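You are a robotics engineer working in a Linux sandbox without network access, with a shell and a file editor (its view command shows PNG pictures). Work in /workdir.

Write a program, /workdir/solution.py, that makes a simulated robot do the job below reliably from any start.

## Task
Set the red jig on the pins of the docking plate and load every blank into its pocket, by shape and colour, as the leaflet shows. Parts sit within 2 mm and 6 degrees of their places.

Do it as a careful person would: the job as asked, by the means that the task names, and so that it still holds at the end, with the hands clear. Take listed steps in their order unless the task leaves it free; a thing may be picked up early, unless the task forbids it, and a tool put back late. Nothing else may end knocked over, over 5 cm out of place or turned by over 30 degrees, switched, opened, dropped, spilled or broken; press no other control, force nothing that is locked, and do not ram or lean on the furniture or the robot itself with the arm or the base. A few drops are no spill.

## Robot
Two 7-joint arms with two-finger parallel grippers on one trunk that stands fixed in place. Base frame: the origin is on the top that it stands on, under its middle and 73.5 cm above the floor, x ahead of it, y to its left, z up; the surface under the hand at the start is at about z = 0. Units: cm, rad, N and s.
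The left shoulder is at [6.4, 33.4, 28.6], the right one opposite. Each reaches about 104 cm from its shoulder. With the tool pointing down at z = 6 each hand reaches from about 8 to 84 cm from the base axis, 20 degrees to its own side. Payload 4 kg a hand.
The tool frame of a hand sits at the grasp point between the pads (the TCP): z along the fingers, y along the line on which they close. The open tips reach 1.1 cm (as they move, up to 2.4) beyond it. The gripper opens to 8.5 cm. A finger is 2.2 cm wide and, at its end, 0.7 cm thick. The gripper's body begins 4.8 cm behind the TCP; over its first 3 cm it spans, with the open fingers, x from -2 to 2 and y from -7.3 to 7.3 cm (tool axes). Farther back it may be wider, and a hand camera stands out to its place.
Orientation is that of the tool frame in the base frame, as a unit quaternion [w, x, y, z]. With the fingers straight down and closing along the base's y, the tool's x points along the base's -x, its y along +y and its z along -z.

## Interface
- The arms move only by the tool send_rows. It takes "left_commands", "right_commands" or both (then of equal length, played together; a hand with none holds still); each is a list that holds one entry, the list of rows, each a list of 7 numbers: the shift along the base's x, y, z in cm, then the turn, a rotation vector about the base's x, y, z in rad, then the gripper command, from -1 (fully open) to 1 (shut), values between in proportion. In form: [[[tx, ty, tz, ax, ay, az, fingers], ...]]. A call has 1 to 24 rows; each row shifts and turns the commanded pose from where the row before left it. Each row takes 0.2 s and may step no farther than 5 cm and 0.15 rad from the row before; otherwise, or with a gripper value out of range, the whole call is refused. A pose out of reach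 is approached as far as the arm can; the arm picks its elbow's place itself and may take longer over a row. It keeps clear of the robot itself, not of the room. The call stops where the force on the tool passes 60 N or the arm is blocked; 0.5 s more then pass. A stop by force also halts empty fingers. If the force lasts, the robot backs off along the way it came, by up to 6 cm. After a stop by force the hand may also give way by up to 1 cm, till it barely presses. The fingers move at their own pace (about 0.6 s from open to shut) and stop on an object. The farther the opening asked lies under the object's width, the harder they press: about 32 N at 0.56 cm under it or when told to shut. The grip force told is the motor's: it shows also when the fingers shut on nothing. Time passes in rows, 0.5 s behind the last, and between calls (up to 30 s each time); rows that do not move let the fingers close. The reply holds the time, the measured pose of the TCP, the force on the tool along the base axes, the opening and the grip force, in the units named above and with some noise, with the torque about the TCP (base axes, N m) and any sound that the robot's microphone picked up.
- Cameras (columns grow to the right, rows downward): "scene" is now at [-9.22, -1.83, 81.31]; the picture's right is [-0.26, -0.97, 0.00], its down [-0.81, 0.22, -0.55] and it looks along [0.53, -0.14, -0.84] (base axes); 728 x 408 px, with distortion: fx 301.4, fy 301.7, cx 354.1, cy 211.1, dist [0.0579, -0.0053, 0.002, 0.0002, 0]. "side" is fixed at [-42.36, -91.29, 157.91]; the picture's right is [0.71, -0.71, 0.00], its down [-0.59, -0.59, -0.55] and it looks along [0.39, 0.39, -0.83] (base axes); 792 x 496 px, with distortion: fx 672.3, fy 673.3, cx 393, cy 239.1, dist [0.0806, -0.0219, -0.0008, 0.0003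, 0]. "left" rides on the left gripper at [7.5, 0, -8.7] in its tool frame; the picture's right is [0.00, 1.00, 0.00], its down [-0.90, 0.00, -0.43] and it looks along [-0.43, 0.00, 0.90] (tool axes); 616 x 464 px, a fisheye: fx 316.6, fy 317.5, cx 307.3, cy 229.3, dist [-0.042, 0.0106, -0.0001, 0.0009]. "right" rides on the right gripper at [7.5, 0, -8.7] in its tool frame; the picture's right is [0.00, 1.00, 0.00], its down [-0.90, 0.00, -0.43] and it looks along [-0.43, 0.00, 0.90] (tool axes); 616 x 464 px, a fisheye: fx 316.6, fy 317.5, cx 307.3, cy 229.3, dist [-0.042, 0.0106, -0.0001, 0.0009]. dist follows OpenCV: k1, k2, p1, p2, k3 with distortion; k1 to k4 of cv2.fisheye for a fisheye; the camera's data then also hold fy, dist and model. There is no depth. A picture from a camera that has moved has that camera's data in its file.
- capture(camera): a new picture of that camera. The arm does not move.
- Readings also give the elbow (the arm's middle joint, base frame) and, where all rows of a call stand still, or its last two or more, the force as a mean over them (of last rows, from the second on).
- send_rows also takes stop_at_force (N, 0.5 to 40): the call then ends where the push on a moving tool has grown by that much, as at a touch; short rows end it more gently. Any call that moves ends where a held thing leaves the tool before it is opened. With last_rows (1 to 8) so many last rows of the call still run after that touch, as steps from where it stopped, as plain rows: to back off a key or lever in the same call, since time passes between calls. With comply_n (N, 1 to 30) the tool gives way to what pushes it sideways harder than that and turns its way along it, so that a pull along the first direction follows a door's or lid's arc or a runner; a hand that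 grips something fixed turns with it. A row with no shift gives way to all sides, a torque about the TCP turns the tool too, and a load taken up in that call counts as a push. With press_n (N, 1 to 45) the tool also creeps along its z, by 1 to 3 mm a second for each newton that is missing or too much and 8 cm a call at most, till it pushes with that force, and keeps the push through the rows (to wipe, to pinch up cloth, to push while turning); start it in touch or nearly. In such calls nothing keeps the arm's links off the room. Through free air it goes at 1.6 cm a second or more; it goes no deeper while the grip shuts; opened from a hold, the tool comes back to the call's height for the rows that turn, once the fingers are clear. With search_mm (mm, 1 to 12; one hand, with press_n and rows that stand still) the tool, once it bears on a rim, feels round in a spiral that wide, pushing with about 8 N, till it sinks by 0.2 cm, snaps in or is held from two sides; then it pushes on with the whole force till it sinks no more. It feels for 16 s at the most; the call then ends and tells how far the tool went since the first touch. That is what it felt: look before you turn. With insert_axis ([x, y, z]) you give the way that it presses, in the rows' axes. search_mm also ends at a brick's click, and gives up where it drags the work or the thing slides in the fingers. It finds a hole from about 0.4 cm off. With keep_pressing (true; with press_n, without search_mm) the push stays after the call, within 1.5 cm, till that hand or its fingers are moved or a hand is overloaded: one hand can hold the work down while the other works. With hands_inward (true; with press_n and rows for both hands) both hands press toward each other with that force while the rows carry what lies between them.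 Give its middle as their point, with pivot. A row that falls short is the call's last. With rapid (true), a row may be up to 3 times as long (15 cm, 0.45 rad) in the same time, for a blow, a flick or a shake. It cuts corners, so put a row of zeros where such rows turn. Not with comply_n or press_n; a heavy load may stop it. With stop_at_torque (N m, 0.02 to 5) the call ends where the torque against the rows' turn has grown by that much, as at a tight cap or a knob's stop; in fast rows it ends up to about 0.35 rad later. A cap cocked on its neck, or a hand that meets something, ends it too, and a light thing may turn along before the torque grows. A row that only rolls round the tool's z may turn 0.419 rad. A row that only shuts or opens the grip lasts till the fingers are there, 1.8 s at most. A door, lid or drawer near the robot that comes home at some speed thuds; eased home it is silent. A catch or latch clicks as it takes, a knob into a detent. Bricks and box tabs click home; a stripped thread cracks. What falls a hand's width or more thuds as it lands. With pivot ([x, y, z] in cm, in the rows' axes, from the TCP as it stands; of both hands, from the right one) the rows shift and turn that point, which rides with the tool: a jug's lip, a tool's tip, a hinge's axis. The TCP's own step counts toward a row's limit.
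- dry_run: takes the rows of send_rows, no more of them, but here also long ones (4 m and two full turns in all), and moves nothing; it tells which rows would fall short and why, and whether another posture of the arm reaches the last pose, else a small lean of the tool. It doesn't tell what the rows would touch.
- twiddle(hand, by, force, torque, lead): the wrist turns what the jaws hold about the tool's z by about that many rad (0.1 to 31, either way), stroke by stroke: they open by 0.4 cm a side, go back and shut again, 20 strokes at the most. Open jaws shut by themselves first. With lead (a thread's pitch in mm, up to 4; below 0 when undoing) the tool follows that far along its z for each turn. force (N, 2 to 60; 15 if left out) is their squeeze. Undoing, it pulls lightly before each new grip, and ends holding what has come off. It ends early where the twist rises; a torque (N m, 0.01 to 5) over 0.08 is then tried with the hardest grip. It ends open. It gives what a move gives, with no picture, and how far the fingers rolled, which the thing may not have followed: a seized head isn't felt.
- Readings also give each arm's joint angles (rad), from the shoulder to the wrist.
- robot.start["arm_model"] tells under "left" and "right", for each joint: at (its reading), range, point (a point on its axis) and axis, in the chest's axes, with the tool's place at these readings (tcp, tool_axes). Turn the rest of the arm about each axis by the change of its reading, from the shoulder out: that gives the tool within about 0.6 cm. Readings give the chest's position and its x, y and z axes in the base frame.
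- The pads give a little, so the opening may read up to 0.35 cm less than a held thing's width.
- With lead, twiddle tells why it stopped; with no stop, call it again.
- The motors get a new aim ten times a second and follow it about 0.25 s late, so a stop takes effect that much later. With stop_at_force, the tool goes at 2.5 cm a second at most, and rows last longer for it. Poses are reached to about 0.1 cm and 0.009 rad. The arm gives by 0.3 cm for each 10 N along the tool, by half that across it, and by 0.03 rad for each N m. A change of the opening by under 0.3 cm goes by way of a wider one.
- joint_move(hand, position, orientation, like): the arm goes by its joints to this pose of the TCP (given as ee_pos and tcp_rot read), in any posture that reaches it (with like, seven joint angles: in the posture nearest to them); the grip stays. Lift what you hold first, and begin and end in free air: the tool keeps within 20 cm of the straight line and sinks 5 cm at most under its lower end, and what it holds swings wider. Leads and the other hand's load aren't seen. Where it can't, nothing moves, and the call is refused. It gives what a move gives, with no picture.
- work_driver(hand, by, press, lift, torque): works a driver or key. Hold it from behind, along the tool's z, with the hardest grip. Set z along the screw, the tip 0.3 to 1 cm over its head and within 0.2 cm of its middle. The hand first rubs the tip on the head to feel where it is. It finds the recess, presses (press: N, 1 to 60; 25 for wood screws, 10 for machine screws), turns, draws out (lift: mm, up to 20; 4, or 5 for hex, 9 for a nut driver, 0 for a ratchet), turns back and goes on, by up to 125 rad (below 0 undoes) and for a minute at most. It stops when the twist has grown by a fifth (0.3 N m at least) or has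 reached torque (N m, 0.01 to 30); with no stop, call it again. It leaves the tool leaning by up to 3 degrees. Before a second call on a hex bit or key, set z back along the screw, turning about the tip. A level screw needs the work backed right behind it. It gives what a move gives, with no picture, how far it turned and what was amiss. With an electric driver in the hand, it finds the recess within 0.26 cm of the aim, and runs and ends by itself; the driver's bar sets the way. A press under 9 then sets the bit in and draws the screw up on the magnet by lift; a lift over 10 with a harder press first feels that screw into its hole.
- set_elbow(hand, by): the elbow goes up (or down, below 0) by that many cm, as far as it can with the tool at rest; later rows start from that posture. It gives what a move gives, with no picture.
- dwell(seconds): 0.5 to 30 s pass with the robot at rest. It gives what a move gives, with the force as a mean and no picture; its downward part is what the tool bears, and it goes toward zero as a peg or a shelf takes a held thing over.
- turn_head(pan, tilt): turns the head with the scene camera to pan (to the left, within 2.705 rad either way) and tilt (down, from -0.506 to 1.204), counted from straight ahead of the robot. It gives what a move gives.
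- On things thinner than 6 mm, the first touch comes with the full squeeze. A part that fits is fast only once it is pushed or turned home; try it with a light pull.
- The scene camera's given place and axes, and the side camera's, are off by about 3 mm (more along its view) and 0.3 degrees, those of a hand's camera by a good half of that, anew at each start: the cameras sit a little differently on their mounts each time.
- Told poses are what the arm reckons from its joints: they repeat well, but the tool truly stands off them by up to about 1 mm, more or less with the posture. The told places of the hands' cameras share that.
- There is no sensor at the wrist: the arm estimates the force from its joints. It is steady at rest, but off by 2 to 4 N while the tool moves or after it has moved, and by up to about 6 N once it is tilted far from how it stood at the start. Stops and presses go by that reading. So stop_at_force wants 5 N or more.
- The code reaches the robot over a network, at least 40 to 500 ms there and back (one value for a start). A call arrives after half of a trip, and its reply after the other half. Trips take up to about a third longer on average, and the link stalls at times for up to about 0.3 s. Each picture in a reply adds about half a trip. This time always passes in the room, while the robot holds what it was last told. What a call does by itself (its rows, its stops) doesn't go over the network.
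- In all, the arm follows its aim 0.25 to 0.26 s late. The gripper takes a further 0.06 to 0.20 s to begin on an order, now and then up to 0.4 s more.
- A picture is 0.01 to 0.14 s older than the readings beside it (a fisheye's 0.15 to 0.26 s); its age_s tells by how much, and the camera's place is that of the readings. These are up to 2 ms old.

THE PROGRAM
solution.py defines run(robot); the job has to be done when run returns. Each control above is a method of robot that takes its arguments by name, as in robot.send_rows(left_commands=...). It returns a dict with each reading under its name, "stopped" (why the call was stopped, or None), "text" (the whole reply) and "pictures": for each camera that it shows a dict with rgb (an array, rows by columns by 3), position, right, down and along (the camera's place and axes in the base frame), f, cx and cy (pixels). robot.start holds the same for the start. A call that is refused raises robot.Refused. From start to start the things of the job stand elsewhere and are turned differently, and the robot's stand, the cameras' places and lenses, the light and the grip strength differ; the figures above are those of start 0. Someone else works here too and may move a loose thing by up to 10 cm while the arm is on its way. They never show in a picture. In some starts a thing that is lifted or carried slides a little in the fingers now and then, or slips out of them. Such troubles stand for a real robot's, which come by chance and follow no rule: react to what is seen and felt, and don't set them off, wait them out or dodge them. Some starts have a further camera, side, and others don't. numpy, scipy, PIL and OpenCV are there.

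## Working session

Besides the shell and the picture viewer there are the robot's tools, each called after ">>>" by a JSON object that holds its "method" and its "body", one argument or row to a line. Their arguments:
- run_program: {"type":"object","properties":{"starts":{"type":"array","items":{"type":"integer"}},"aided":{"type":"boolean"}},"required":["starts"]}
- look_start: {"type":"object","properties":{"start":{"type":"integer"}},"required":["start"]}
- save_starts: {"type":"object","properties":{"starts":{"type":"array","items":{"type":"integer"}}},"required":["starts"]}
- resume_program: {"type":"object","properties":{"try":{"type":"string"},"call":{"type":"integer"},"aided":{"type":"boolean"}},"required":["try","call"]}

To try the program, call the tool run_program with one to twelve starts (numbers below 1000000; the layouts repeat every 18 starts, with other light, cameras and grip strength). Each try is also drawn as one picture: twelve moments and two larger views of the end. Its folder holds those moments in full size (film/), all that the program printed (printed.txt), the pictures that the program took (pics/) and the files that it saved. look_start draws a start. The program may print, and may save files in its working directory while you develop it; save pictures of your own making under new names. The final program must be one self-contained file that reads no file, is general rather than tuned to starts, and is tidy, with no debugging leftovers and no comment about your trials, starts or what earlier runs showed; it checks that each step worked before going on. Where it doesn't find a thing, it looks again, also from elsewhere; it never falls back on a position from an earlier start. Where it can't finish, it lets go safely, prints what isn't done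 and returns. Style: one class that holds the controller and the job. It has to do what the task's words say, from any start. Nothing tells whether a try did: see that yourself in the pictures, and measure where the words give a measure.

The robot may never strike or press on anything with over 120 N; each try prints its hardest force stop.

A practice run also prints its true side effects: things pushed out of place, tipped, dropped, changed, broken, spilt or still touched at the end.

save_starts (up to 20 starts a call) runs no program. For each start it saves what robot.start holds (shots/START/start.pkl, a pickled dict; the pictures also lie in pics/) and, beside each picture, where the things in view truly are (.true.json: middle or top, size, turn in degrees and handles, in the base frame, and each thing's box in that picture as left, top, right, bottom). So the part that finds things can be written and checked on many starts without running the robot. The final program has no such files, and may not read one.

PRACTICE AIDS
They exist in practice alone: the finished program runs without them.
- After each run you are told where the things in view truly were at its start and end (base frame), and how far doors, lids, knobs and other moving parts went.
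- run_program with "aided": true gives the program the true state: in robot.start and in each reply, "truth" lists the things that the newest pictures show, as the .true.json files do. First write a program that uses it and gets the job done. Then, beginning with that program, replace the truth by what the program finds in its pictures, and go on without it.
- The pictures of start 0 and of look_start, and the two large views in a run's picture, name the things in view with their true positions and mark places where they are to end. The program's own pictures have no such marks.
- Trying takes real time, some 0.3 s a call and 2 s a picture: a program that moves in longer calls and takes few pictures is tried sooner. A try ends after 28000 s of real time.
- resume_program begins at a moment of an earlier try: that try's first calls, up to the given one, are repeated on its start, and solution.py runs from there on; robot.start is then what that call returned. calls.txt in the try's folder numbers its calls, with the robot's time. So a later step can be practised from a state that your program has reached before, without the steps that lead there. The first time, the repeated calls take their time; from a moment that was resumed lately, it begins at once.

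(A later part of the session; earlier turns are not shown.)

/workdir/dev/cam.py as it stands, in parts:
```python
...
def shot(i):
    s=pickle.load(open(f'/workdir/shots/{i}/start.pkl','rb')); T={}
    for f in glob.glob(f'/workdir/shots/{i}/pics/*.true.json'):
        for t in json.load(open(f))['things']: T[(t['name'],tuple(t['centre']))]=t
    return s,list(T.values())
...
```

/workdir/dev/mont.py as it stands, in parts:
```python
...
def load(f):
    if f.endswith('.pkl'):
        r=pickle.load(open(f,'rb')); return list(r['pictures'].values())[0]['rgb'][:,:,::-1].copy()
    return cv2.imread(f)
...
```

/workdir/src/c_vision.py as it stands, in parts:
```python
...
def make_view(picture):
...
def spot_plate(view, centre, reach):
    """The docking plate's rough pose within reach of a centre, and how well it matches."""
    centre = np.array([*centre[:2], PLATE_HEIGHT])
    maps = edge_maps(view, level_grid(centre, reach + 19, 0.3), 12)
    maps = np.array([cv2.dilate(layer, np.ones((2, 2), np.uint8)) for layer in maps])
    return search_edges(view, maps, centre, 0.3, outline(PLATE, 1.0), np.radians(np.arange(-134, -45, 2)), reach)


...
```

```bash
cd /workdir && cat dev/lib.py dev/t2.py dev/cam.py dev/base.py dev/t1.py; cat solution.py
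```

```text
import sys,pickle,glob,json,time
sys.path.insert(0,'/workdir/dev')
from mont import mont
from cam import shot
_src=''.join(open(f).read() for f in sorted(glob.glob('/workdir/src/[a-y]_*.py')))
exec(compile(_src,'core','exec'))
np.set_printoptions(precision=2,suppress=True,linewidth=200)
def draw(im,view,pts,col,k=1):
    for u in project(view,pts):
        if np.all(np.abs(u)<5000): cv2.circle(im,tuple(((u+.5)*k).astype(int).tolist()),1 if k>1 else 0,col,-1)
def bgr(view,k=1):
    return cv2.resize(np.clip(view.rgb,0,255).astype(np.uint8)[:,:,::-1].copy(),None,fx=k,fy=k,interpolation=cv2.INTER_CUBIC)
from lib import *
import os
def hview(p,r,h):
    q=r[h+'_tcp_rot']; R=Rotation.from_quat([*q[1:],q[0]]).as_matrix()
    return gripper_masked(make_view(p),np.array(r[h+'_ee_pos']),R,r[h+'_grip_width'])
def evaluate(v,T,tag,out,ims,zmax=.8):
    B=[t for t in T if 'blank' in t['name'] and t['centre'][2]<zmax]; t0=time.time()
    spots=blank_spots(v,1.4); found=set()
    for s in spots[:40]:
        if np.hypot(*(s-v.place)[:2])>1.6*(v.place[2]-1.4): continue
        b=identify_blank(v,s); d=[np.hypot(*(b.pose[:2]-t['centre'][:2])) for t in B]; k=int(np.argmin(d))
        if d[k]<1.8:
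            found.add(k); kind=B[k]['name'].split()[0]
            e=np.degrees(wrap(b.pose[3]-np.radians(B[k]['yaw']),2*PI/SHAPES[KINDS[kind]][1]))
            out.append((tag,kind,b.kind,b.score,b.pixel,d[k],e,b.scores,b.matches[KINDS[kind]][2][kind]))
            bad=kind!=b.kind or b.score<.35 or (abs(e)>15)
        else:
            out.append((tag,None,b.kind,b.score,b.pixel,0,0,b.scores,0)); bad=b.score>.35
        if bad:
            u=project(v,b.pose[:3]).astype(int); im=cv2.copyMakeBorder(bgr(v),40,40,40,40,0)[u[1]+10:u[1]+70,u[0]+10:u[0]+70]
            if im.shape[:2]==(60,60):
                im=cv2.resize(im,None,fx=2.5,fy=2.5,interpolation=cv2.INTER_CUBIC); cv2.putText(im,f'{tag} {out[-1][1]}',(0,10),0,.4,(0,255,0),1); cv2.putText(im,f'{b.kind} {b.score:.2f} {b.pixel:.2f} {out[-1][6]:.0f}',(0,145),0,.4,(0,255,0),1); ims.append(im)
    for k,t in enumerate(B):
        c=np.array([*t['centre'][:2],1.4])
        if k not in found and in_sight(v,c+np.c_[regular(8,2.2),np.zeros(8)]).all() and np.hypot(*(c-v.place)[:2])<1.5*(v.place[2]-1.4): print('missed',tag,t['name'],t['centre'])
    return time.time()-t0
def report(out):
    for kind in KINDS:
        o=[x for x in out if x[1]==kind]
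        if o: print(kind,len(o),'wrong',sum(x[2]!=kind for x in o),'score pct',np.percentile([x[7][kind] for x in o],[0,5,50]),'doubt',np.percentile([x[8] for x in o],[90,97,100]),'pos',np.percentile([x[5] for x in o],[50,95,100]),'yaw>15',sum(abs(x[6])>15 for x in o))
    f=np.sort([x[3] for x in out if x[1] is None])[::-1]; print('false',len(f),f[:25])
if __name__=='__main__':
    out=[];ims=[];tt=[]
    for i in sorted(int(d) for d in os.listdir('shots')):
        s,T=shot(i)
        for h in ('right','left'): tt.append(evaluate(hview(s['pictures'][h],s,h),T,f'{i}{h[0]}',out,ims))
    report(out); print(np.mean(tt),len(ims)); mont(ims[:96],12,'dev/s1.png')
import numpy as np, cv2, pickle, glob
class Cam:
    def __init__(s,p):
        s.rgb=p['rgb']; s.pos=np.array(p['position'],float)
        R=np.array([p['right'],p['down'],p['along']],float); u,_,v=np.linalg.svd(R); s.R=u@v
        s.f=np.array([p['f'],p.get('fy',p['f'])]); s.c=np.array([p['cx'],p['cy']]); s.k=np.array(p['dist'],float); s.fish=p['model']=='fisheye'
    def project(s,P):
        q=(np.asarray(P,float)-s.pos)@s.R.T
        if s.fish:
            r=np.hypot(q[...,0],q[...,1])+1e-12; t=np.arctan2(r,q[...,2]); t2=t*t; k=s.k
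            d=t*(1+t2*(k[0]+t2*(k[1]+t2*(k[2]+t2*k[3]))))
            return q[...,:2]*(d/r)[...,None]*s.f+s.c
        x=q[...,0]/q[...,2]; y=q[...,1]/q[...,2]; r2=x*x+y*y; k=s.k
        a=1+r2*(k[0]+r2*(k[1]+r2*k[4]))
        return np.stack([x*a+2*k[2]*x*y+k[3]*(r2+2*x*x),y*a+k[2]*(r2+2*y*y)+2*k[3]*x*y],-1)*s.f+s.c
    def ortho(s,c,yaw,z,w,h,res):
        X,Y=np.meshgrid((np.arange(int(round(w/res)))+.5)*res-w/2,h/2-(np.arange(int(round(h/res)))+.5)*res)
        co,si=np.cos(yaw),np.sin(yaw)
        uv=s.project(np.stack([c[0]+co*X-si*Y,c[1]+si*X+co*Y,np.full_like(X,z)],-1)).astype(np.float32)
        return cv2.remap(s.rgb,uv[...,0],uv[...,1],cv2.INTER_CUBIC)
def cap(run,n):
    r=pickle.load(open(glob.glob(f'/workdir/runs/{run}/cap{n:03d}*')[0],'rb'))
    c=Cam(list(r['pictures'].values())[0]); c.r=r; return c
import json
def shot(i):
    s=pickle.load(open(f'/workdir/shots/{i}/start.pkl','rb')); T={}
    for f in glob.glob(f'/workdir/shots/{i}/pics/*.true.json'):
        for t in json.load(open(f))['things']: T[(t['name'],tuple(t['centre']))]=t
    return s,list(T.values())
def ray(c,uv):
    m=(np.array(uv,float)-c.c)/c.f
    if c.fish:
        x=cv2.fisheye.undistortPoints(np.array(uv,float).reshape(1,1,2),np.array([[c.f[0],0,c.c[0]],[0,c.f[1],c.c[1]],[0,0,1]]),c.k).ravel()
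    else:
        x=cv2.undistortPoints(np.array(uv,float).reshape(1,1,2),np.array([[c.f[0],0,c.c[0]],[0,c.f[1],c.c[1]],[0,0,1]]),c.k).ravel()
    d=np.array([x[0],x[1],1])@c.R; return d/np.linalg.norm(d)
def tri(obs):
    A=np.zeros((3,3)); b=np.zeros(3)
    for c,uv in obs:
        d=ray(c,uv); M=np.eye(3)-np.outer(d,d); A+=M; b+=M@c.pos
    return np.linalg.solve(A,b)
def onz(c,uv,z):
    d=ray(c,uv); return c.pos+d*(z-c.pos[2])/d[2]
import numpy as np, pickle, time
from scipy.spatial.transform import Rotation as Rot
def down(yaw, pitch=0.0):
    return Rot.from_euler('z',yaw).as_matrix()@Rot.from_euler('y',pitch).as_matrix()@np.diag([-1.,1,-1])
class B:
    def __init__(s,robot):
        s.r=robot; s.last=robot.start; s.g={'left':-1,'right':-1}; s.n=0
    def pose(s,h):
        q=s.last[h+'_tcp_rot']; return np.array(s.last[h+'_ee_pos'],float),Rot.from_quat([*q[1:],q[0]]).as_matrix()
    def rows(s,h,p,R,step=4.5):
        p0,R0=s.pose(h); d=np.array(p)-p0; w=Rot.from_matrix(R@R0.T).as_rotvec()
        n=int(max(1,np.ceil(np.linalg.norm(d)/step),np.ceil(np.linalg.norm(w)/0.14)))
        return [[*(d/n),*(w/n),s.g[h]] for _ in range(n)]
    def send(s,h,rows,**k):
        for i in range(0,len(rows),24):
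            t=time.time()
            s.last=s.r.send_rows(**{h+'_commands':[[[float(x) for x in r] for r in rows[i:i+24]]]},**k)
            print('send',h,len(rows),'t',s.last['time_s'],s.last[h+'_ee_pos'],s.last[h+'_tcp_rot'],'F',s.last[h+'_contact_force'],'w',s.last[h+'_grip_width'],s.last['stopped'],list(s.last.get('pictures',{})),'real %.2f'%(time.time()-t))
            if s.last['stopped']: break
        return s.last
    def move(s,h,p,R,step=4.5,**k): return s.send(h,s.rows(h,p,R,step),**k)
    def grip(s,h,g):
        s.g[h]=g; return s.send(h,[[0,0,0,0,0,0,g]])
    def cap(s,c,tag=''):
        t=time.time()
        r=s.r.capture(camera=c); s.n+=1
        pickle.dump(dict(r,last=s.last),open(f'cap{s.n:03d}_{c}_{tag}.pkl','wb'))
        print('cap',s.n,c,tag,'real %.2f'%(time.time()-t))
        return r
from lib import *
import os
ims=[]
for i in sorted(int(d) for d in os.listdir('shots')):
    s,T=shot(i); v=make_view(s['pictures']['scene']); t=time.time()
    sc,p=spot_plate(v,[38,0],35); t1=time.time()
    f=fit_edges([v],outline(PLATE,.5),p,[1,1,0,.1,0,0,0],(3,2,2))
    sl,L=spot_leaflet(v,f.pose); t2=time.time()
    j=[t for t in T if 'jig' in t['name']][0]
    sj,J=spot_jig(v,np.array([j['centre'][0]+3,j['centre'][1]-4,1.]),9); t3=time.time()
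    print(i,'plate %.2f'%sc,f.pose[:2],'%.1f'%np.degrees(f.pose[3]),'%.2f'%f.share,'leaf %.2f'%sl,L[:2],'%.1f'%np.degrees(L[3]),'jig %.2f'%sj,J[:2]-j['centre'][:2],'%.0f'%np.degrees(wrap(J[3]-np.radians(j['yaw']))),'t %.1f %.1f %.1f'%(t1-t,t2-t1,t3-t2))
    im=bgr(v); draw(im,v,placed(outline(PLATE,.5)[:,:3],f.pose),(0,255,0)); o=outline(rectangle(21,14.85),.5); draw(im,v,placed(sheet_points(o[:,0],o[:,1]+14.85),L),(255,0,0)); ims.append(im[:260,150:560])
mont(ims[:16],4,'dev/s1.png')
import numpy as np, pickle, time
from scipy.spatial.transform import Rotation as Rot
def down(yaw, pitch=0.0):
    return Rot.from_euler('z',yaw).as_matrix()@Rot.from_euler('y',pitch).as_matrix()@np.diag([-1.,1,-1])
class B:
    def __init__(s,robot):
        s.r=robot; s.last=robot.start; s.g={'left':-1,'right':-1}; s.n=0
    def pose(s,h):
        q=s.last[h+'_tcp_rot']; return np.array(s.last[h+'_ee_pos'],float),Rot.from_quat([*q[1:],q[0]]).as_matrix()
    def rows(s,h,p,R,step=4.5):
        p0,R0=s.pose(h); d=np.array(p)-p0; w=Rot.from_matrix(R@R0.T).as_rotvec()
        n=int(max(1,np.ceil(np.linalg.norm(d)/step),np.ceil(np.linalg.norm(w)/0.14)))
        return [[*(d/n),*(w/n),s.g[h]] for _ in range(n)]
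    def send(s,h,rows,**k):
        for i in range(0,len(rows),24):
            t=time.time()
            s.last=s.r.send_rows(**{h+'_commands':[[[float(x) for x in r] for r in rows[i:i+24]]]},**k)
            print('send',h,len(rows),'t',s.last['time_s'],s.last[h+'_ee_pos'],s.last[h+'_tcp_rot'],'F',s.last[h+'_contact_force'],'w',s.last[h+'_grip_width'],s.last['stopped'],list(s.last.get('pictures',{})),'real %.2f'%(time.time()-t))
            if s.last['stopped']: break
        return s.last
    def move(s,h,p,R,step=4.5,**k): return s.send(h,s.rows(h,p,R,step),**k)
    def grip(s,h,g):
        s.g[h]=g; return s.send(h,[[0,0,0,0,0,0,g]])
    def cap(s,c,tag=''):
        t=time.time()
        r=s.r.capture(camera=c); s.n+=1
        pickle.dump(dict(r,last=s.last),open(f'cap{s.n:03d}_{c}_{tag}.pkl','wb'))
        print('cap',s.n,c,tag,'real %.2f'%(time.time()-t))
        return r
def run(robot):
    b=B(robot); D=np.radians
    G=lambda w:1-2*w/8.5
    def tr(r): print('   truth',[(t['name'],t['centre'],t['yaw'],t['tilt']) for t in r['truth'] if t['centre'][2]>0.75])
    b.move('right',[30,-60,20],down(1.5))
    b.move('right',[38,-58,8],down(2.5))
    for w in (0,2.7,4.5,6):
        b.grip('right',G(w)); b.cap('right','w%d'%(w*10))
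        b.move('right',[38,-58,3],down(2.5)); b.move('right',[38,-58,0.5],down(2.5),step=.15,stop_at_force=6); print(b.last['text'].split('left_ee')[0]); r=robot.dwell(seconds=1); print('   dwell',r['right_ee_pos'],r['right_contact_force'],r['right_grip_width']); b.last=r
        b.move('right',[38,-58,8],down(2.5))
    # one hand looks at the other
    b.grip('right',G(2.7))
    b.move('right',[35,-35,14],down(1.57))
    b.move('left',[30,0,20],down(1.2)); b.move('left',[30,0,20],down(3.0)); b.move('left',[35,-5,16],down(4.71,-1.1)); b.cap('left','other')
    b.move('right',[35,-35,14],down(3.14)); b.cap('left','other')
    b.move('right',[35,-55,22],down(2.5))
    b.move('left',[35,5,18],down(3.5))
    J=[29.25,18.42]; y=D(-65.69+180)
    b.grip('left',G(4.5))
    b.move('left',[*J,9],down(y)); b.cap('left','prejig')
    b.move('left',[*J,3.8],down(y),stop_at_force=10)
    b.grip('left',1); b.cap('left','gripjig')
    b.move('left',[*J,6.5],down(y)); tr(b.cap('left','liftjig')); r=robot.dwell(seconds=1); print('   dwell',r['left_contact_force'],r['left_torque'])
    y=D(-89.8+180)
    b.move('left',[30,5,6.5],down(y))
    b.move('left',[35.95,-14.03,6.5],down(y)); b.move('left',[35.95,-14.03,6.2],down(y)); tr(b.cap('left','hoverjig'))
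    b.move('left',[35.95,-14.03,4.0],down(y),step=.2,stop_at_force=10); print(b.last['text']); tr(b.cap('left','downjig'))
    b.grip('left',G(3.5)); b.move('left',[35.95,-14.03,14],down(y)); tr(b.cap('left','after'))
    b.move('left',[30,33,28],down(2.5))
    # blanks
    for (x,yy,a,w),(px,py,pa) in (((34.5,-52,137,2.6),(-8.7,8.2,0)),((26.9,-54.9,120,2.8),(-2.9,-3.6,270)),((39.2,-42.2,159,2.6),(2.98,-8.2,180)),((44.8,-50.8,152,2.77),(8.7,3.6,180))):
        b.grip('right',G(w+1.6))
        b.move('right',[x,yy,7.5],down(D(a))); b.cap('right','pre')
        b.move('right',[x,yy,3.07],down(D(a)),stop_at_force=10)
        b.grip('right',1); b.cap('right','grip')
        b.move('right',[x,yy,6.5],down(D(a))); tr(b.cap('right','lift'))
        T=[35.95+py,-14.03-px]; ya=D(-90+pa) if pa else D(270)
        b.move('right',[36,-35,6.5],down((ya+D(a))/2))
        b.move('right',[*T,6.5],down(ya)); b.move('right',[*T,5.0],down(ya)); tr(b.cap('right','hover'))
        b.move('right',[*T,3.4],down(ya),step=.15,stop_at_force=8); print(b.last['text'].split('left_ee')[0],b.last['text'].split('head pan')[-1]); r=robot.dwell(seconds=.5); b.last=r; print('   dwell',r['right_ee_pos'],r['right_contact_force'],r['right_grip_width']); tr(b.cap('right','down'))
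        b.grip('right',G(w+.7)); p,R=b.pose('right'); b.move('right',p+[0,0,4],R); tr(b.cap('right','after'))
        b.move('right',[36,-35,8],down(2.6))
```

View /workdir/start0/pics/000_scene.png

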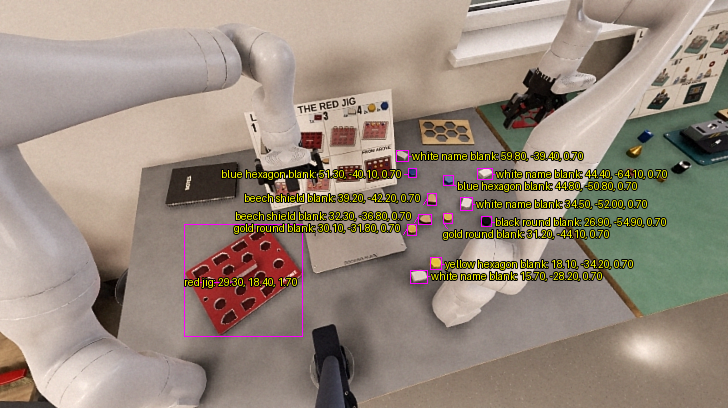

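```bash
cd /workdir && ls runs/006_start0 runs/003_start0 runs/005_start16 | head -150; cat dev/mont.py; python - <<'E'
import sys; sys.path.insert(0,'dev')
from lib import *
for i in range(18):
    s,T=shot(i)
    v=make_view(s['pictures']['scene']); sc,p=spot_plate(v,[38,0],35)
    j=[t for t in T if 'jig' in t['name']][0]
    print(i,'plate',p[:2].round(0),'jig',np.round(j['centre'][:2]),round(j['yaw']),'L',np.round(s['left_ee_pos']),'R',np.round(s['right_ee_pos']), 'side' in s['pictures'])
    print('    ',' '.join(f"{t['name'][:2]}({t['centre'][0]:.0f},{t['centre'][1]:.0f})" for t in T if 'blank' in t['name']))
print([t for t in T if 'blank' not in t['name']])
E
```

```text
runs/003_start0:
calls.txt
cap001_left_.pkl
cap002_left_jig.pkl
cap003_left_jig.pkl
cap004_left_jig.pkl
cap005_left_jig.pkl
cap006_left_jig.pkl
cap007_left_jig.pkl
cap008_left_jigclose.pkl
cap009_left_jigclose.pkl
cap010_left_jigclose.pkl
cap011_left_jigclose.pkl
cap012_left_plate.pkl
cap013_left_pinL.pkl
cap014_left_pinR.pkl
cap015_left_leaf.pkl
cap016_left_leaf.pkl
cap017_left_leaf.pkl
cap018_right_blanks.pkl
cap019_right_blanks.pkl
cap020_right_white.pkl
cap021_right_shield.pkl
cap022_scene_.pkl
film
film.png
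pics
printed.txt
solution.py

runs/005_start16:
calls.txt
film
film.png
pics
printed.txt
solution.py

runs/006_start0:
calls.txt
cap001_right_w0.pkl
cap002_right_w27.pkl
cap003_right_w45.pkl
cap004_right_w60.pkl
cap005_left_other.pkl
cap006_left_other.pkl
cap007_left_prejig.pkl
cap008_left_gripjig.pkl
cap009_left_liftjig.pkl
cap010_left_hoverjig.pkl
cap011_left_downjig.pkl
cap012_left_after.pkl
cap013_right_pre.pkl
cap014_right_grip.pkl
cap015_right_lift.pkl
cap016_right_hover.pkl
cap017_right_down.pkl
cap018_right_after.pkl
cap019_right_pre.pkl
cap020_right_grip.pkl
cap021_right_lift.pkl
cap022_right_hover.pkl
cap023_right_down.pkl
cap024_right_after.pkl
cap025_right_pre.pkl
cap026_right_grip.pkl
cap027_right_lift.pkl
cap028_right_hover.pkl
cap029_right_down.pkl
cap030_right_after.pkl
cap031_right_pre.pkl
cap032_right_grip.pkl
cap033_right_lift.pkl
cap034_right_hover.pkl
cap035_right_down.pkl
cap036_right_after.pkl
film
film.png
pics
printed.txt
solution.py
import sys,cv2,numpy as np,pickle
def load(f):
    if f.endswith('.pkl'):
        r=pickle.load(open(f,'rb')); return list(r['pictures'].values())[0]['rgb'][:,:,::-1].copy()
    return cv2.imread(f)
def mont(ims,nc,out):
    h=max(i.shape[0] for i in ims); w=max(i.shape[1] for i in ims); nr=(len(ims)+nc-1)//nc
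    o=np.zeros((nr*h,nc*w,3),np.uint8)
    for k,im in enumerate(ims): o[k//nc*h:k//nc*h+im.shape[0],k%nc*w:k%nc*w+im.shape[1]]=im
    cv2.imwrite(out,o)
if __name__=='__main__':
    ims=[]
    for f in sys.argv[3:]:
        im=load(f); cv2.putText(im,f.split('/')[-1][:22],(5,im.shape[0]-8),0,0.5,(0,255,0),1); ims.append(im)
    mont(ims,int(sys.argv[2]),sys.argv[1])
0 plate [ 37. -13.] jig [29. 18.] -66 L [38. -1. 24.] R [ 42. -64.  25.] True
     wh(44,-64) wh(16,-28) wh(60,-39) wh(34,-52) bl(51,-40) ye(21,-66) ye(18,-34) bl(45,-51) go(31,-44) bl(16,-42) go(30,-32) bl(27,-55) be(39,-42) be(11,-55) be(32,-37)
1 plate [36.  6.] jig [31. 37.] 41 L [54.  2. 33.] R [ 54. -48.  26.] True
     wh(53,-31) wh(20,5) wh(46,-18) wh(41,-29) bl(44,-10) ye(39,-36) ye(17,-12) bl(46,-28) go(31,-22) bl(25,-21) go(22,-11) bl(33,-27) be(41,-21) be(26,-35) be(31,-15)
2 plate [36.  6.] jig [28. 35.] -178 L [54.  1. 29.] R [ 48. -38.  34.] True
     wh(46,-40) wh(21,-6) wh(52,-18) wh(46,-30) bl(49,-9) ye(33,-40) ye(19,-23) bl(64,-24) go(29,-17) bl(25,-24) go(37,-13) bl(33,-25) be(40,-26) be(15,-30) be(31,-12)
3 plate [37.  6.] jig [36. 35.] 76 L [54.  8. 34.] R [ 46. -48.  30.] True
     wh(45,-39) wh(13,1) wh(52,-21) wh(32,-32) bl(45,-14) ye(34,-40) ye(20,-17) bl(46,-22) go(28,-19) bl(26,-26) go(21,-3) bl(26,-33) be(33,-26) be(15,-34) be(30,-12)
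4 plate [36. 11.] jig [30. 41.] 73 L [44. 12. 29.] R [ 43. -18.  31.] True
     wh(47,-33) wh(13,6) wh(36,-5) wh(28,-18) bl(51,-10) ye(37,-30) ye(23,-5) bl(49,-22) go(30,-12) bl(14,-9) go(15,-2) bl(36,-23) be(40,-17) be(18,-30) be(50,-1)
5 plate [37.  6.] jig [33. 39.] 130 L [54.  9. 25.] R [ 36. -29.  34.] True
     wh(37,-38) wh(36,-15) wh(60,-18) wh(30,-17) bl(49,-20) ye(31,-36) ye(16,-11) bl(43,-28) go(22,-10) bl(24,-32) go(32,-10) bl(30,-24) be(42,-22) be(16,-34) be(45,-14)
6 plate [36.  6.] jig [38. 37.] 77 L [60.  1. 24.] R [ 49. -59.  29.] True
     wh(47,-38) wh(20,-7) wh(34,-22) wh(35,-29) bl(44,-10) ye(37,-34) ye(32,-10) bl(45,-29) go(27,-28) bl(6,-19) go(18,0) bl(29,-33) be(41,-23) be(23,-41) be(29,-19)
7 plate [36.  6.] jig [39. 50.] -127 L [44. 13. 30.] R [ 46. -28.  24.] True
     wh(50,-27) wh(21,-2) wh(59,-17) wh(47,-18) bl(52,-10) ye(39,-41) ye(12,-8) bl(51,-37) go(19,-8) bl(21,-29) go(33,-10) bl(32,-31) be(28,-25) be(32,-38) be(35,-16)
8 plate [36. 11.] jig [40. 47.] -88 L [45.  8. 34.] R [ 51. -33.  26.] True
     wh(34,-25) wh(28,-14) wh(51,-16) wh(46,-27) bl(51,3) ye(37,-34) ye(22,-21) bl(44,-21) go(29,-20) bl(15,-14) go(27,-8) bl(34,-17) be(34,-8) be(15,-37) be(41,-9)
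9 plate [ 27. -24.] jig [24.  9.] -62 L [54. -4. 31.] R [  6. -80.  26.] True
     wh(31,-72) wh(1,-41) wh(39,-47) wh(29,-62) bl(34,-44) ye(3,-66) ye(6,-53) bl(37,-60) go(20,-55) bl(14,-64) go(12,-28) bl(13,-58) be(16,-42) be(22,-72) be(40,-41)
10 plate [36.  7.] jig [37. 45.] -55 L [54.  4. 31.] R [ 47. -34.  31.] True
     wh(52,-30) wh(26,-15) wh(48,-20) wh(39,-33) bl(48,-12) ye(32,-40) ye(14,-17) bl(45,-31) go(27,-21) bl(22,-31) go(34,-10) bl(32,-31) be(38,-19) be(16,-36) be(43,-10)
11 plate [32. 11.] jig [32. 47.] 94 L [54.  8. 29.] R [ 47. -28.  34.] True
     wh(26,-28) wh(29,-8) wh(53,-16) wh(42,-20) bl(41,-7) ye(28,-39) ye(24,-14) bl(35,-28) go(30,-18) bl(6,-17) go(15,4) bl(15,-23) be(43,-15) be(19,-40) be(35,-9)
12 plate [31. 11.] jig [28. 44.] 75 L [54.  8. 29.] R [ 45. -31.  30.] True
     wh(28,-24) wh(24,-10) wh(51,-13) wh(36,-29) bl(44,-12) ye(24,-37) ye(7,-14) bl(39,-17) go(28,-16) bl(8,-22) go(15,-3) bl(19,-22) be(30,-9) be(2,-23) be(40,-5)
13 plate [36.  6.] jig [29. 38.] 13 L [54. -0. 34.] R [ 51. -51.  27.] True
     wh(39,-42) wh(21,-12) wh(52,-22) wh(46,-21) bl(48,-10) ye(41,-34) ye(31,-22) bl(50,-30) go(26,-24) bl(6,-19) go(31,-13) bl(31,-32) be(36,-12) be(22,-40) be(42,-14)
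14 plate [36.  7.] jig [38. 49.] 150 L [54.  4. 28.] R [ 46. -37.  25.] True
     wh(46,-29) wh(16,-16) wh(57,-22) wh(32,-17) bl(45,-10) ye(35,-40) ye(32,-11) bl(44,-35) go(30,-23) bl(16,-33) go(24,-11) bl(23,-28) be(50,-21) be(25,-35) be(38,-10)
15 plate [ 36. -14.] jig [32. 27.] -77 L [54. -5. 34.] R [ 44. -58.  30.] True
     wh(38,-58) wh(19,-21) wh(53,-39) wh(34,-44) bl(45,-34) ye(30,-54) ye(24,-45) bl(50,-47) go(22,-37) bl(6,-49) go(30,-30) bl(32,-38) be(45,-40) be(29,-60) be(38,-37)
16 plate [37.  7.] jig [30. 48.] 177 L [45.  8. 35.] R [ 55. -44.  25.] True
     wh(43,-39) wh(8,-3) wh(52,-23) wh(41,-29) bl(50,-3) ye(30,-30) ye(22,-14) bl(62,-25) go(34,-23) bl(15,-16) go(29,-14) bl(45,-18) be(44,-23) be(21,-23) be(35,-10)
17 plate [36.  6.] jig [30. 35.] 171 L [54.  4. 34.] R [ 36. -29.  34.] True
     wh(42,-39) wh(13,-9) wh(60,-22) wh(48,-23) bl(48,-17) ye(38,-28) ye(15,-16) bl(54,-17) go(31,-23) bl(10,-25) go(32,-17) bl(23,-33) be(42,-19) be(27,-44) be(36,-11)
[{'name': 'red jig', 'centre': [29.6, 35.3, 1.7], 'size': [24.4, 21.0, 3.4], 'yaw': 171.0, 'tilt': 0, 'foot_top_z': [0.0, 3.4], 'box': [403, -93, 615, 124]}]
```

```bash
cd /workdir && python dev/mont.py dev/s2.png 3 runs/006_start0/cap009* runs/006_start0/cap010* runs/006_start0/cap012* runs/006_start0/cap013* runs/006_start0/cap015* runs/006_start0/cap016* runs/006_start0/cap018* runs/006_start0/cap022* runs/003_start0/cap018*
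```

```text
(no output)
```

View /workdir/dev/s2.png

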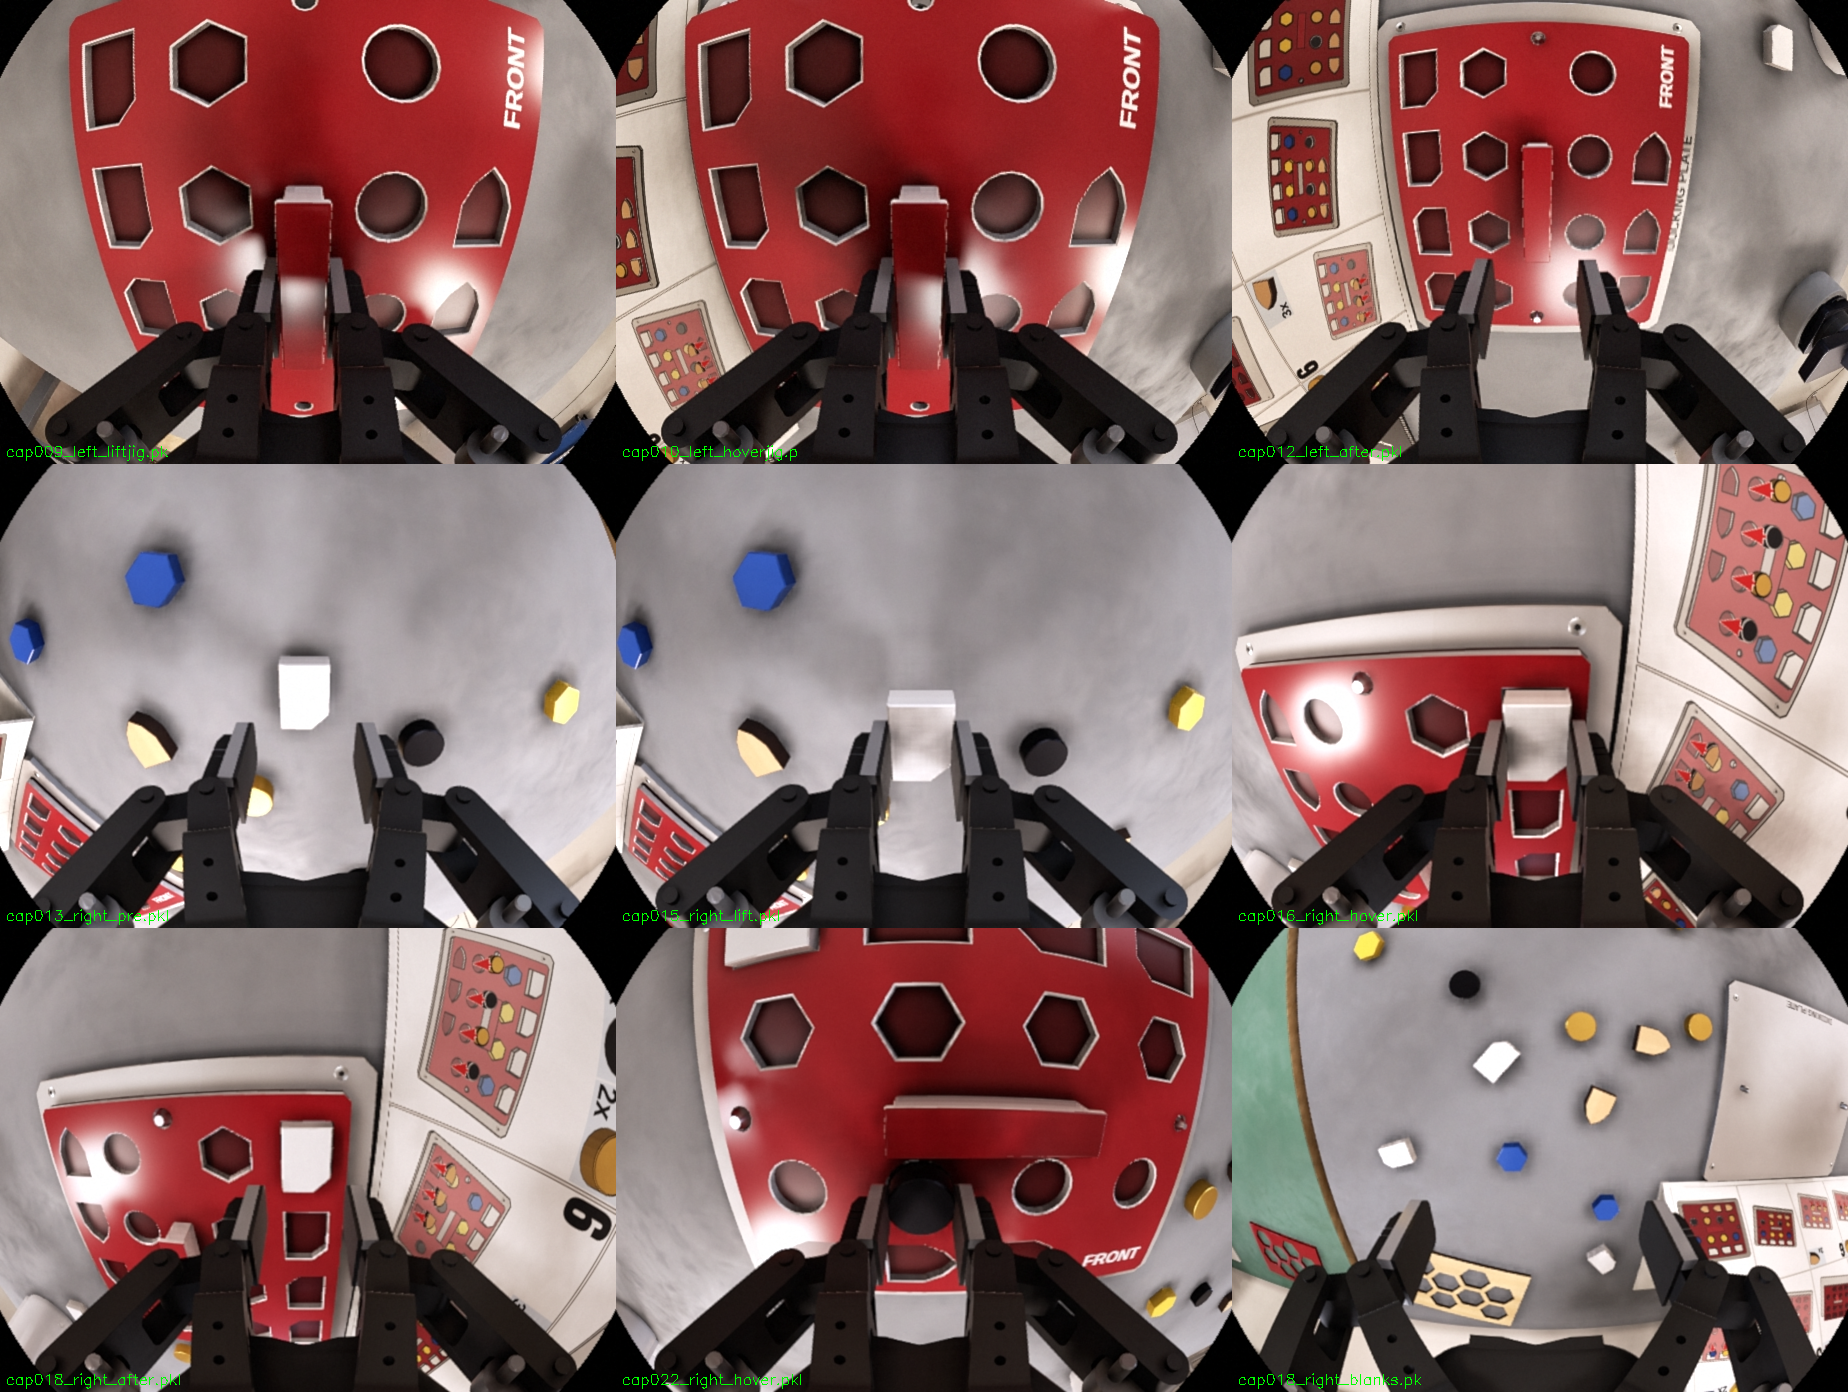

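```bash
cd /workdir && grep -m6 -n "short\|every row" runs/005_start16/printed.txt | cut -c1-420; grep -o "would fall short.*" runs/005_start16/printed.txt | sed 's/[0-9.]\+/N/g' | sort | uniq -c | sort -rn | head -8 | cut -c1-400; python - <<'E'
import sys; sys.path.insert(0,'dev')
from lib import *
s,T=shot(0)
for h in ('left','right'):
    for j in s['arm_model'][h]['joints']: print(h,j)
def model(h,tcp,A):
    W=tcp-31.0*A[:,2]; S=np.array([6.4,33.4 if h=='left' else -33.4,28.6]); d=W-S; r=np.linalg.norm(d)
    az=np.arctan2(d[1],d[0]); el=np.arcsin(d[2]/r)-np.arccos((r*r+31.4**2-42.1**2)/(2*r*31.4))
    f=np.array([np.cos(el)*np.cos(az),np.cos(el)*np.sin(az),np.sin(el)])
    l=f@A
    return r,np.arccos(l[2]),np.arctan2(-l[1],-l[0])%(2*PI)
for run in ('003_start0','006_start0'):
  for f in sorted(glob.glob(f'runs/{run}/cap*.pkl'))[::2]:
    r=pickle.load(open(f,'rb')); h=list(r['pictures'])[0]; r=r['last']
    if h=='scene': continue
    q=r[h+'_tcp_rot']; A=Rotation.from_quat([*q[1:],q[0]]).as_matrix(); m=model(h,np.array(r[h+'_ee_pos']),A); J=np.array(r[h+'_joint angles'])
    print(h,J,np.array(m),'%.2f'%(PI-(1 if h=='left' else -1)*J[6]))
E
```

```text
30:      # 41 right hand would fall short: row 2, 3 (row 2: joint 4 at its end (1 is at the shoulder); short by 8.0 cm and 0.157 rad; no clear posture reaches the last pose from here; it does with the tool turned by [-0.349, 0.401, 0.0] rad about the base axes)
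31:      # 71 right hand would fall short: row 2, 3 (row 2: joint 4 at its end (1 is at the shoulder); short by 6.3 cm and 0.122 rad; no clear posture reaches the last pose from here; it does with the tool turned by [-0.489, 0.175, 0.0] rad about the base axes)
32:      # 101 right hand would fall short: row 2, 3 (row 2: joint 4 at its end (1 is at the shoulder); short by 6.3 cm and 0.122 rad; no clear posture reaches the last pose from here; it does with the tool turned by [-0.436, 0.297, 0.0] rad about the base axes)
33:      # 131 right hand would fall short: row 2, 3 (row 2: joint 4 at its end (1 is at the shoulder); short by 6.3 cm and 0.122 rad; no clear posture reaches the last pose from here; it does with the tool turned by [-0.349, 0.401, 0.0] rad about the base axes)
34:      # 161 right hand would fall short: row 2, 3 (row 2: joint 4 at its end (1 is at the shoulder); short by 6.3 cm and 0.122 rad; no clear posture reaches the last pose from here; it does with the tool turned by [-0.489, 0.175, 0.0] rad about the base axes)
35:      # 191 right hand would fall short: row 2, 3 (row 2: joint 4 at its end (1 is at the shoulder); short by 6.3 cm and 0.122 rad; no clear posture reaches the last pose from here; it does with the tool turned by [-0.436, 0.297, 0.0] rad about the base axes)
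     56 would fall short: row N, N (row N: joint N at its end (N is at the shoulder); short by N cm and N rad; no clear posture reaches the last pose from here; it does with the tool turned by [-N, N, N] rad about the base axes)
     36 would fall short: row N, N, N (row N: joint N at its end (N is at the shoulder); short by N cm and N rad; no clear posture reaches the last pose from here)
     32 would fall short: row N, N (row N: joint N at its end (N is at the shoulder); short by N cm and N rad; no clear posture reaches the last pose from here; it does with the tool turned by [-N, -N, N] rad about the base axes)
     30 would fall short: row N, N (row N: joint N at its end (N is at the shoulder); short by N cm and N rad; no clear posture reaches the last pose from here)
     22 would fall short: row N, N (row N: joint N at its end (N is at the shoulder); short by N cm and N rad; no clear posture reaches the last pose from here; it does with the tool turned by [N, N, N] rad about the base axes)
     18 would fall short: row N, N (row N: the arm would meet the other arm; short by N cm and N rad; no clear posture reaches the last pose from here; it does with the tool turned by [-N, N, N] rad about the base axes)
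     17 would fall short: row N, N (row N: the arm would meet the other arm; short by N cm and N rad; no clear posture reaches the last pose from here; it does with the tool turned by [-N, -N, N] rad about the base axes)
     14 would fall short: row N, N (row N: the arm would meet the other arm; short by N cm and N rad; no clear posture reaches the last pose from here)Traceback (most recent call last):
  File "<stdin>", line 5, in <module>
KeyError: 'joints'
```

```bash
cd /workdir && grep -o "(row [0-9]*: [^;]*" runs/005_start16/printed.txt | sed 's/row [0-9]*//' | sort | uniq -c | sort -rn; python - <<'E'
import sys; sys.path.insert(0,'dev')
from lib import *
s,T=shot(0)
print(s['arm_model']['right'])
def model(h,tcp,A):
    W=tcp-31.0*A[:,2]; S=np.array([6.4,33.4 if h=='left' else -33.4,28.6]); d=W-S; r=np.linalg.norm(d)
    az=np.arctan2(d[1],d[0]); el=np.arcsin(d[2]/r)-np.arccos((r*r+31.4**2-42.1**2)/(2*r*31.4))
    f=np.array([np.cos(el)*np.cos(az),np.cos(el)*np.sin(az),np.sin(el)])
    l=f@A
    return r,np.arccos(l[2]),np.arctan2(-l[1],-l[0])%(2*PI)
for run in ('003_start0','006_start0'):
  for f in sorted(glob.glob(f'runs/{run}/cap*.pkl'))[::2]:
    r=pickle.load(open(f,'rb')); h=list(r['pictures'])[0]; r=r['last']
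    if h=='scene': continue
    q=r[h+'_tcp_rot']; A=Rotation.from_quat([*q[1:],q[0]]).as_matrix(); m=model(h,np.array(r[h+'_ee_pos']),A); J=np.array(r[h+'_joint angles'])
    print(h,J,np.array(m),'%.2f'%(PI-(1 if h=='left' else -1)*J[6]))
for i in (0,1,5,1000,999999): print([shot(i)[0]['arm_model'][h] for h in ('left',)][0].keys(), shot(i)[0]['chest position'])
E
```

```text
    205 (: joint 4 at its end (1 is at the shoulder)
     60 (: the arm would meet the other arm
     37 (: the arm would meet the robot's body
      6 (: joint 4, 7 at its end (1 is at the shoulder)
      5 (: joint 1, 4 at its end (1 is at the shoulder)
{'at': [-0.61017, 0.44419, 0.16266, 1.47899, -0.07435, 1.22313, -2.35794], 'range': [[-3.05433, 3.05433], [-2.19911, 2.19911], [-3.05433, 3.05433], [0.03491, 2.53073], [-3.05433, 3.05433], [-2.04204, 2.04204], [-3.05433, 3.05433]], 'point': [[6.0, -33.0, -12.83], [5.69, -33.44, 0.0], [12.74, -39.14, 19.0], [20.58, -43.86, 37.95], [34.92, -57.22, 30.83], [42.0, -64.23, 27.24], [42.03, -64.23, 10.49]], 'axis': [[0.0, 0.0, 1.0], [0.573, 0.8195, 0.0], [-0.3521, 0.2462, -0.903], [0.6853, 0.725, -0.0696], [-0.6671, 0.6631, 0.3395], [0.7051, 0.7091, 0.0003], [-0.0012, 0.0008, 1.0]], 'slides': [False, False, False, False, False, False, False], 'tcp': [42.05, -64.24, -3.71], 'tool_axes': [[-1.0, -0.0011, -0.0012], [-0.0011, 1.0, -0.0008], [0.0012, -0.0008, -1.0]]}
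left [ 0.68  0.32 -0.07  1.69  0.02  1.12  2.39] [49.29  1.12  0.74] 0.75
left [ 0.53  0.36  0.06  2.31 -0.03  0.47  2.29] [31.2   0.47  0.93] 0.85
left [ 1.4   0.43  0.97  2.43 -0.68  0.57 -0.29] [28.21  0.42  4.25] 3.43
left [ 1.36  0.12  0.96  2.34 -0.14  0.74  0.86] [30.94  0.73  2.51] 2.28
left [ 0.64  0.54  0.25  2.07 -0.24  0.56  2.51] [38.66  0.54  0.89] 0.63
left [ 0.37  0.34 -0.08  2.53  0.08  0.28  2.2 ] [24.1   0.27  0.87] 0.94
left [ 0.61  0.78 -0.28  1.61  0.27  0.8   2.48] [51.45  0.78  0.44] 0.66
left [1.28 0.55 0.08 1.76 0.62 0.58 1.8 ] [47.88  0.62  1.41] 1.34
left [1.01 0.59 0.02 1.68 0.58 0.53 2.04] [49.83  0.54  1.14] 1.10
right [-0.4   0.4   0.09  2.16 -0.07  0.58 -2.61] [35.39  0.57  0.46] 0.54
right [-0.18  0.54  0.12  2.19 -0.14  0.42 -2.74] [34.76  0.41  0.24] 0.40
right [-0.88  0.58 -0.3   1.95  0.28  0.64 -0.24] [41.32  0.61  3.16] 2.90
right [-0.87  0.58 -0.3   1.95  0.28  0.65 -0.24] [41.45  0.62  3.15] 2.90
left [ 0.61  0.7   0.36  2.33 -1.83  1.28 -0.21] [30.64  1.05  3.27] 3.35
left [ 0.73  0.34  0.22  2.37 -0.16  0.45  0.78] [29.56  0.44  2.57] 2.36
left [ 0.71  0.41  0.2   2.39 -0.23  0.35  0.83] [28.8   0.34  2.59] 2.31
left [ 1.08  0.86  0.15  1.42 -0.14  0.87  0.68] [56.3   0.86  2.59] 2.47
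right [-0.52  0.47  0.09  2.17 -0.09  0.5  -0.07] [35.1   0.49  2.98] 3.07
right [-0.53  0.5   0.09  2.18 -0.1   0.47 -0.06] [34.89  0.46  2.98] 3.08
right [ 0.35  0.77 -0.44  1.74  0.46  0.73  0.55] [47.78  0.67  4.07] 3.69
right [-0.67  0.42  0.18  2.3  -0.17  0.44 -0.05] [31.31  0.42  2.9 ] 3.09
right [-0.68  0.45  0.17  2.3  -0.19  0.41 -0.04] [31.12  0.39  2.9 ] 3.10
right [ 0.72  0.56  0.03  2.2  -0.04  0.39 -0.66] [34.82  0.39  2.42] 2.48
right [-0.21  0.48  0.09  2.16 -0.09  0.51  0.  ] [35.47  0.5   3.05] 3.14
right [-0.2   0.5   0.09  2.18 -0.08  0.46 -0.01] [34.91  0.45  3.02] 3.13
right [ 0.91  0.5   0.36  2.44 -0.64  0.29 -1.54] [27.59  0.22  0.91] 1.60
right [-0.29  0.6   0.21  1.9  -0.18  0.67  0.12] [43.44  0.65  3.08] 3.26
right [-0.29  0.61  0.2   1.91 -0.19  0.63  0.12] [42.95  0.61  3.07] 3.26
right [ 0.66  0.58  0.5   2.18 -0.58  0.5  -1.28] [35.41  0.41  1.26] 1.86
dict_keys(['at', 'range', 'point', 'axis', 'slides', 'tcp', 'tool_axes']) [0.01, -0.0, 28.57]
dict_keys(['at', 'range', 'point', 'axis', 'slides', 'tcp', 'tool_axes']) [-0.0, -0.01, 28.59]
dict_keys(['at', 'range', 'point', 'axis', 'slides', 'tcp', 'tool_axes']) [-0.0, 0.01, 28.58]
dict_keys(['at', 'range', 'point', 'axis', 'slides', 'tcp', 'tool_axes']) [-0.01, 0.0, 28.58]
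dict_keys(['at', 'range', 'point', 'axis', 'slides', 'tcp', 'tool_axes']) [-0.01, -0.0, 28.6]
```

```bash
cd /workdir && df -h . | tail -1; ls runs/006_start0/pics | head -8; cat runs/006_start0/pics/$(ls runs/006_start0/pics | grep json | sed -n 6p); echo; head -12 runs/006_start0/calls.txt | cut -c1-200; grep -n "stopped in\|dwell" runs/006_start0/printed.txt | cut -c1-330 | head -30; python - <<'E'
import pickle,glob
r=pickle.load(open(glob.glob('runs/006_start0/cap016*')[0],'rb')); print(r.keys(), r['taken'], r['text'][:400]); print({k:v for k,v in r['pictures']['right'].items() if k!='rgb'}); print(r['truth'][:3])
E
```

```text
/dev/vda        252G  1.7G   80G   3% /
000_left.json
000_left.png
000_right.json
000_right.png
000_scene.json
000_scene.png
000_side.json
000_side.png
{"position": [43.8, -62.44, 16.81], "right": [-0.5991, -0.8006, -0.0035], "down": [-0.7245, 0.5403, 0.428], "along": [-0.3407, 0.259, -0.9038], "f": 316.6, "cx": 307.3, "cy": 229.3, "fy": 317.5, "dist": [-0.042, 0.0106, -0.0001, 0.0009], "model": "fisheye", "age_s": 0.178}
1 2.8 s send_rows
2 5.7 s send_rows
3 7.9 s send_rows
4 8.0 s capture
5 9.0 s send_rows
6 11.0 s send_rows
7 12.6 s dwell
8 13.6 s send_rows
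9 14.8 s send_rows
10 14.9 s capture
11 15.9 s send_rows
12 18.0 s send_rows
6:send right 17 t 11.0 [38.03, -58.0, 2.38] [0.001, 0.949, -0.315, -0.001] F [1.3, 2.3, -1.0] w 0.0 stopped in row 7 (right hand): the force on the tool changed by as much as was asked; the commanded pose now lies on the row's line, as far along as the tool got [] real 1.43
9:   dwell [38.03, -58.0, 2.38] [1.4, 2.0, -1.1] 0.0
14:send right 17 t 18.0 [38.06, -58.04, 2.38] [-0.001, 0.949, -0.315, 0.002] F [1.7, 1.9, 0.9] w 2.66 stopped in row 7 (right hand): the force on the tool changed by as much as was asked; the commanded pose now lies on the row's line, as far along as the tool got [] real 1.59
17:   dwell [38.04, -58.04, 2.38] [1.2, 1.7, 0.5] 2.66
22:send right 17 t 25.4 [38.04, -58.04, 2.17] [-0.001, 0.949, -0.316, 0.0] F [3.5, 2.0, -0.5] w 4.46 stopped in row 9 (right hand): the force on the tool changed by as much as was asked; the commanded pose now lies on the row's line, as far along as the tool got [] real 1.46
25:   dwell [38.04, -58.05, 2.17] [3.5, 1.9, -0.9] 4.46
30:send right 17 t 33.1 [38.03, -57.99, 1.89] [0.0, 0.949, -0.315, 0.001] F [1.5, 0.3, -0.6] w 6.01 stopped in row 11 (right hand): the force on the tool changed by as much as was asked; the commanded pose now lies on the row's line, as far along as the tool got [] real 1.61
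33:   dwell [38.01, -58.0, 1.89] [1.7, 0.3, -1.1] 6.01
54:   dwell [3.2, -0.7, -3.3] [-0.08, 0.25, 0.04]
60:send left 11 t 76.3 [36.0, -13.96, 4.59] [-0.001, 0.708, -0.706, 0.0] F [1.6, 0.6, -5.6] w 1.76 stopped in row 11 (left hand): the force on the tool changed by as much as was asked; the commanded pose now lies on the row's line, as far along as the tool got [] real 3.99
82:stopped in row 11 (left hand): the force on the tool changed by as much as was asked; the commanded pose now lies on the row's line, as far along as the tool got
104:send right 12 t 100.0 [44.28, -5.28, 4.74] [0.0, 0.707, 0.707, -0.001] F [0.5, -0.3, -2.1] w 2.59 stopped in row 7 (right hand): the force on the tool changed by as much as was asked; the commanded pose now lies on the row's line, as far along as the tool got [] real 1.96
107:stopped in row 7 (right hand): the force on the tool changed by as much as was asked; the commanded pose now lies on the row's line, as far along as the tool got
108:   dwell [44.28, -5.28, 4.76] [0.3, -0.2, -2.8] 2.59
130:send right 11 t 121.2 [32.34, -11.11, 4.32] [0.001, 1.0, -0.001, 0.002] F [1.6, 1.1, 1.6] w 2.81 stopped in row 9 (right hand): the force on the tool changed by as much as was asked; the commanded pose now lies on the row's line, as far along as the tool got [] real 2.66
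133:stopped in row 9 (right hand): the force on the tool changed by as much as was asked; the commanded pose now lies on the row's line, as far along as the tool got
134:   dwell [32.35, -11.1, 4.32] [2.0, 1.1, 1.3] 2.81
156:send right 11 t 139.8 [27.83, -16.95, 4.3] [0.003, -0.705, 0.709, -0.001] F [2.6, 1.7, 2.8] w 2.59 stopped in row 7 (right hand): the force on the tool changed by as much as was asked; the commanded pose now lies on the row's line, as far along as the tool got [] real 2.38
159:stopped in row 7 (right hand): the force on the tool changed by as much as was asked; the commanded pose now lies on the row's line, as far along as the tool got
160:   dwell [27.85, -16.98, 4.31] [3.1, 3.3, 1.9] 2.59
182:send right 11 t 158.7 [39.57, -22.87, 4.93] [0.002, -0.707, 0.708, -0.002] F [1.9, 1.7, 0.6] w 2.81 stopped in row 4 (right hand): the force on the tool changed by as much as was asked; the commanded pose now lies on the row's line, as far along as the tool got [] real 2.04
185:stopped in row 4 (right hand): the force on the tool changed by as much as was asked; the commanded pose now lies on the row's line, as far along as the tool got
186:   dwell [39.58, -22.86, 4.93] [2.1, 1.7, 0.5] 2.81
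dict_keys(['stopped', 'text', 'taken', 'truth', 'pictures', 'last'])  taken
{'position': array([44.18,  2.32, 13.88]), 'right': array([ 1.    , -0.0021,  0.0012]), 'down': array([-0.0025, -0.9017,  0.4322]), 'along': array([ 1.000e-04, -4.322e-01, -9.017e-01]), 'f': 316.6, 'cx': 307.3, 'cy': 229.3, 'fy': 317.5, 'dist': array([-0.042 ,  0.0106, -0.0001,  0.0009]), 'model': 'fisheye', 'age_s': 0.183}
[{'name': 'red jig', 'centre': [36.0, -14.0, 2.5], 'size': [24.4, 21.0, 3.4], 'yaw': -90.0, 'tilt': 0, 'foot_top_z': [0.8, 4.2]}, {'name': 'white name blank', 'centre': [44.4, -64.1, 0.7], 'size': [3.8, 2.6, 1.4], 'yaw': -76.0, 'tilt': 0, 'foot_top_z': [0.0, 1.4]}, {'name': 'white name blank', 'centre': [15.7, -28.2, 0.7], 'size': [3.8, 2.6, 1.4], 'yaw': -90.0, 'tilt': 0, 'foot_top_z': [0.0, 1.4]}]
```

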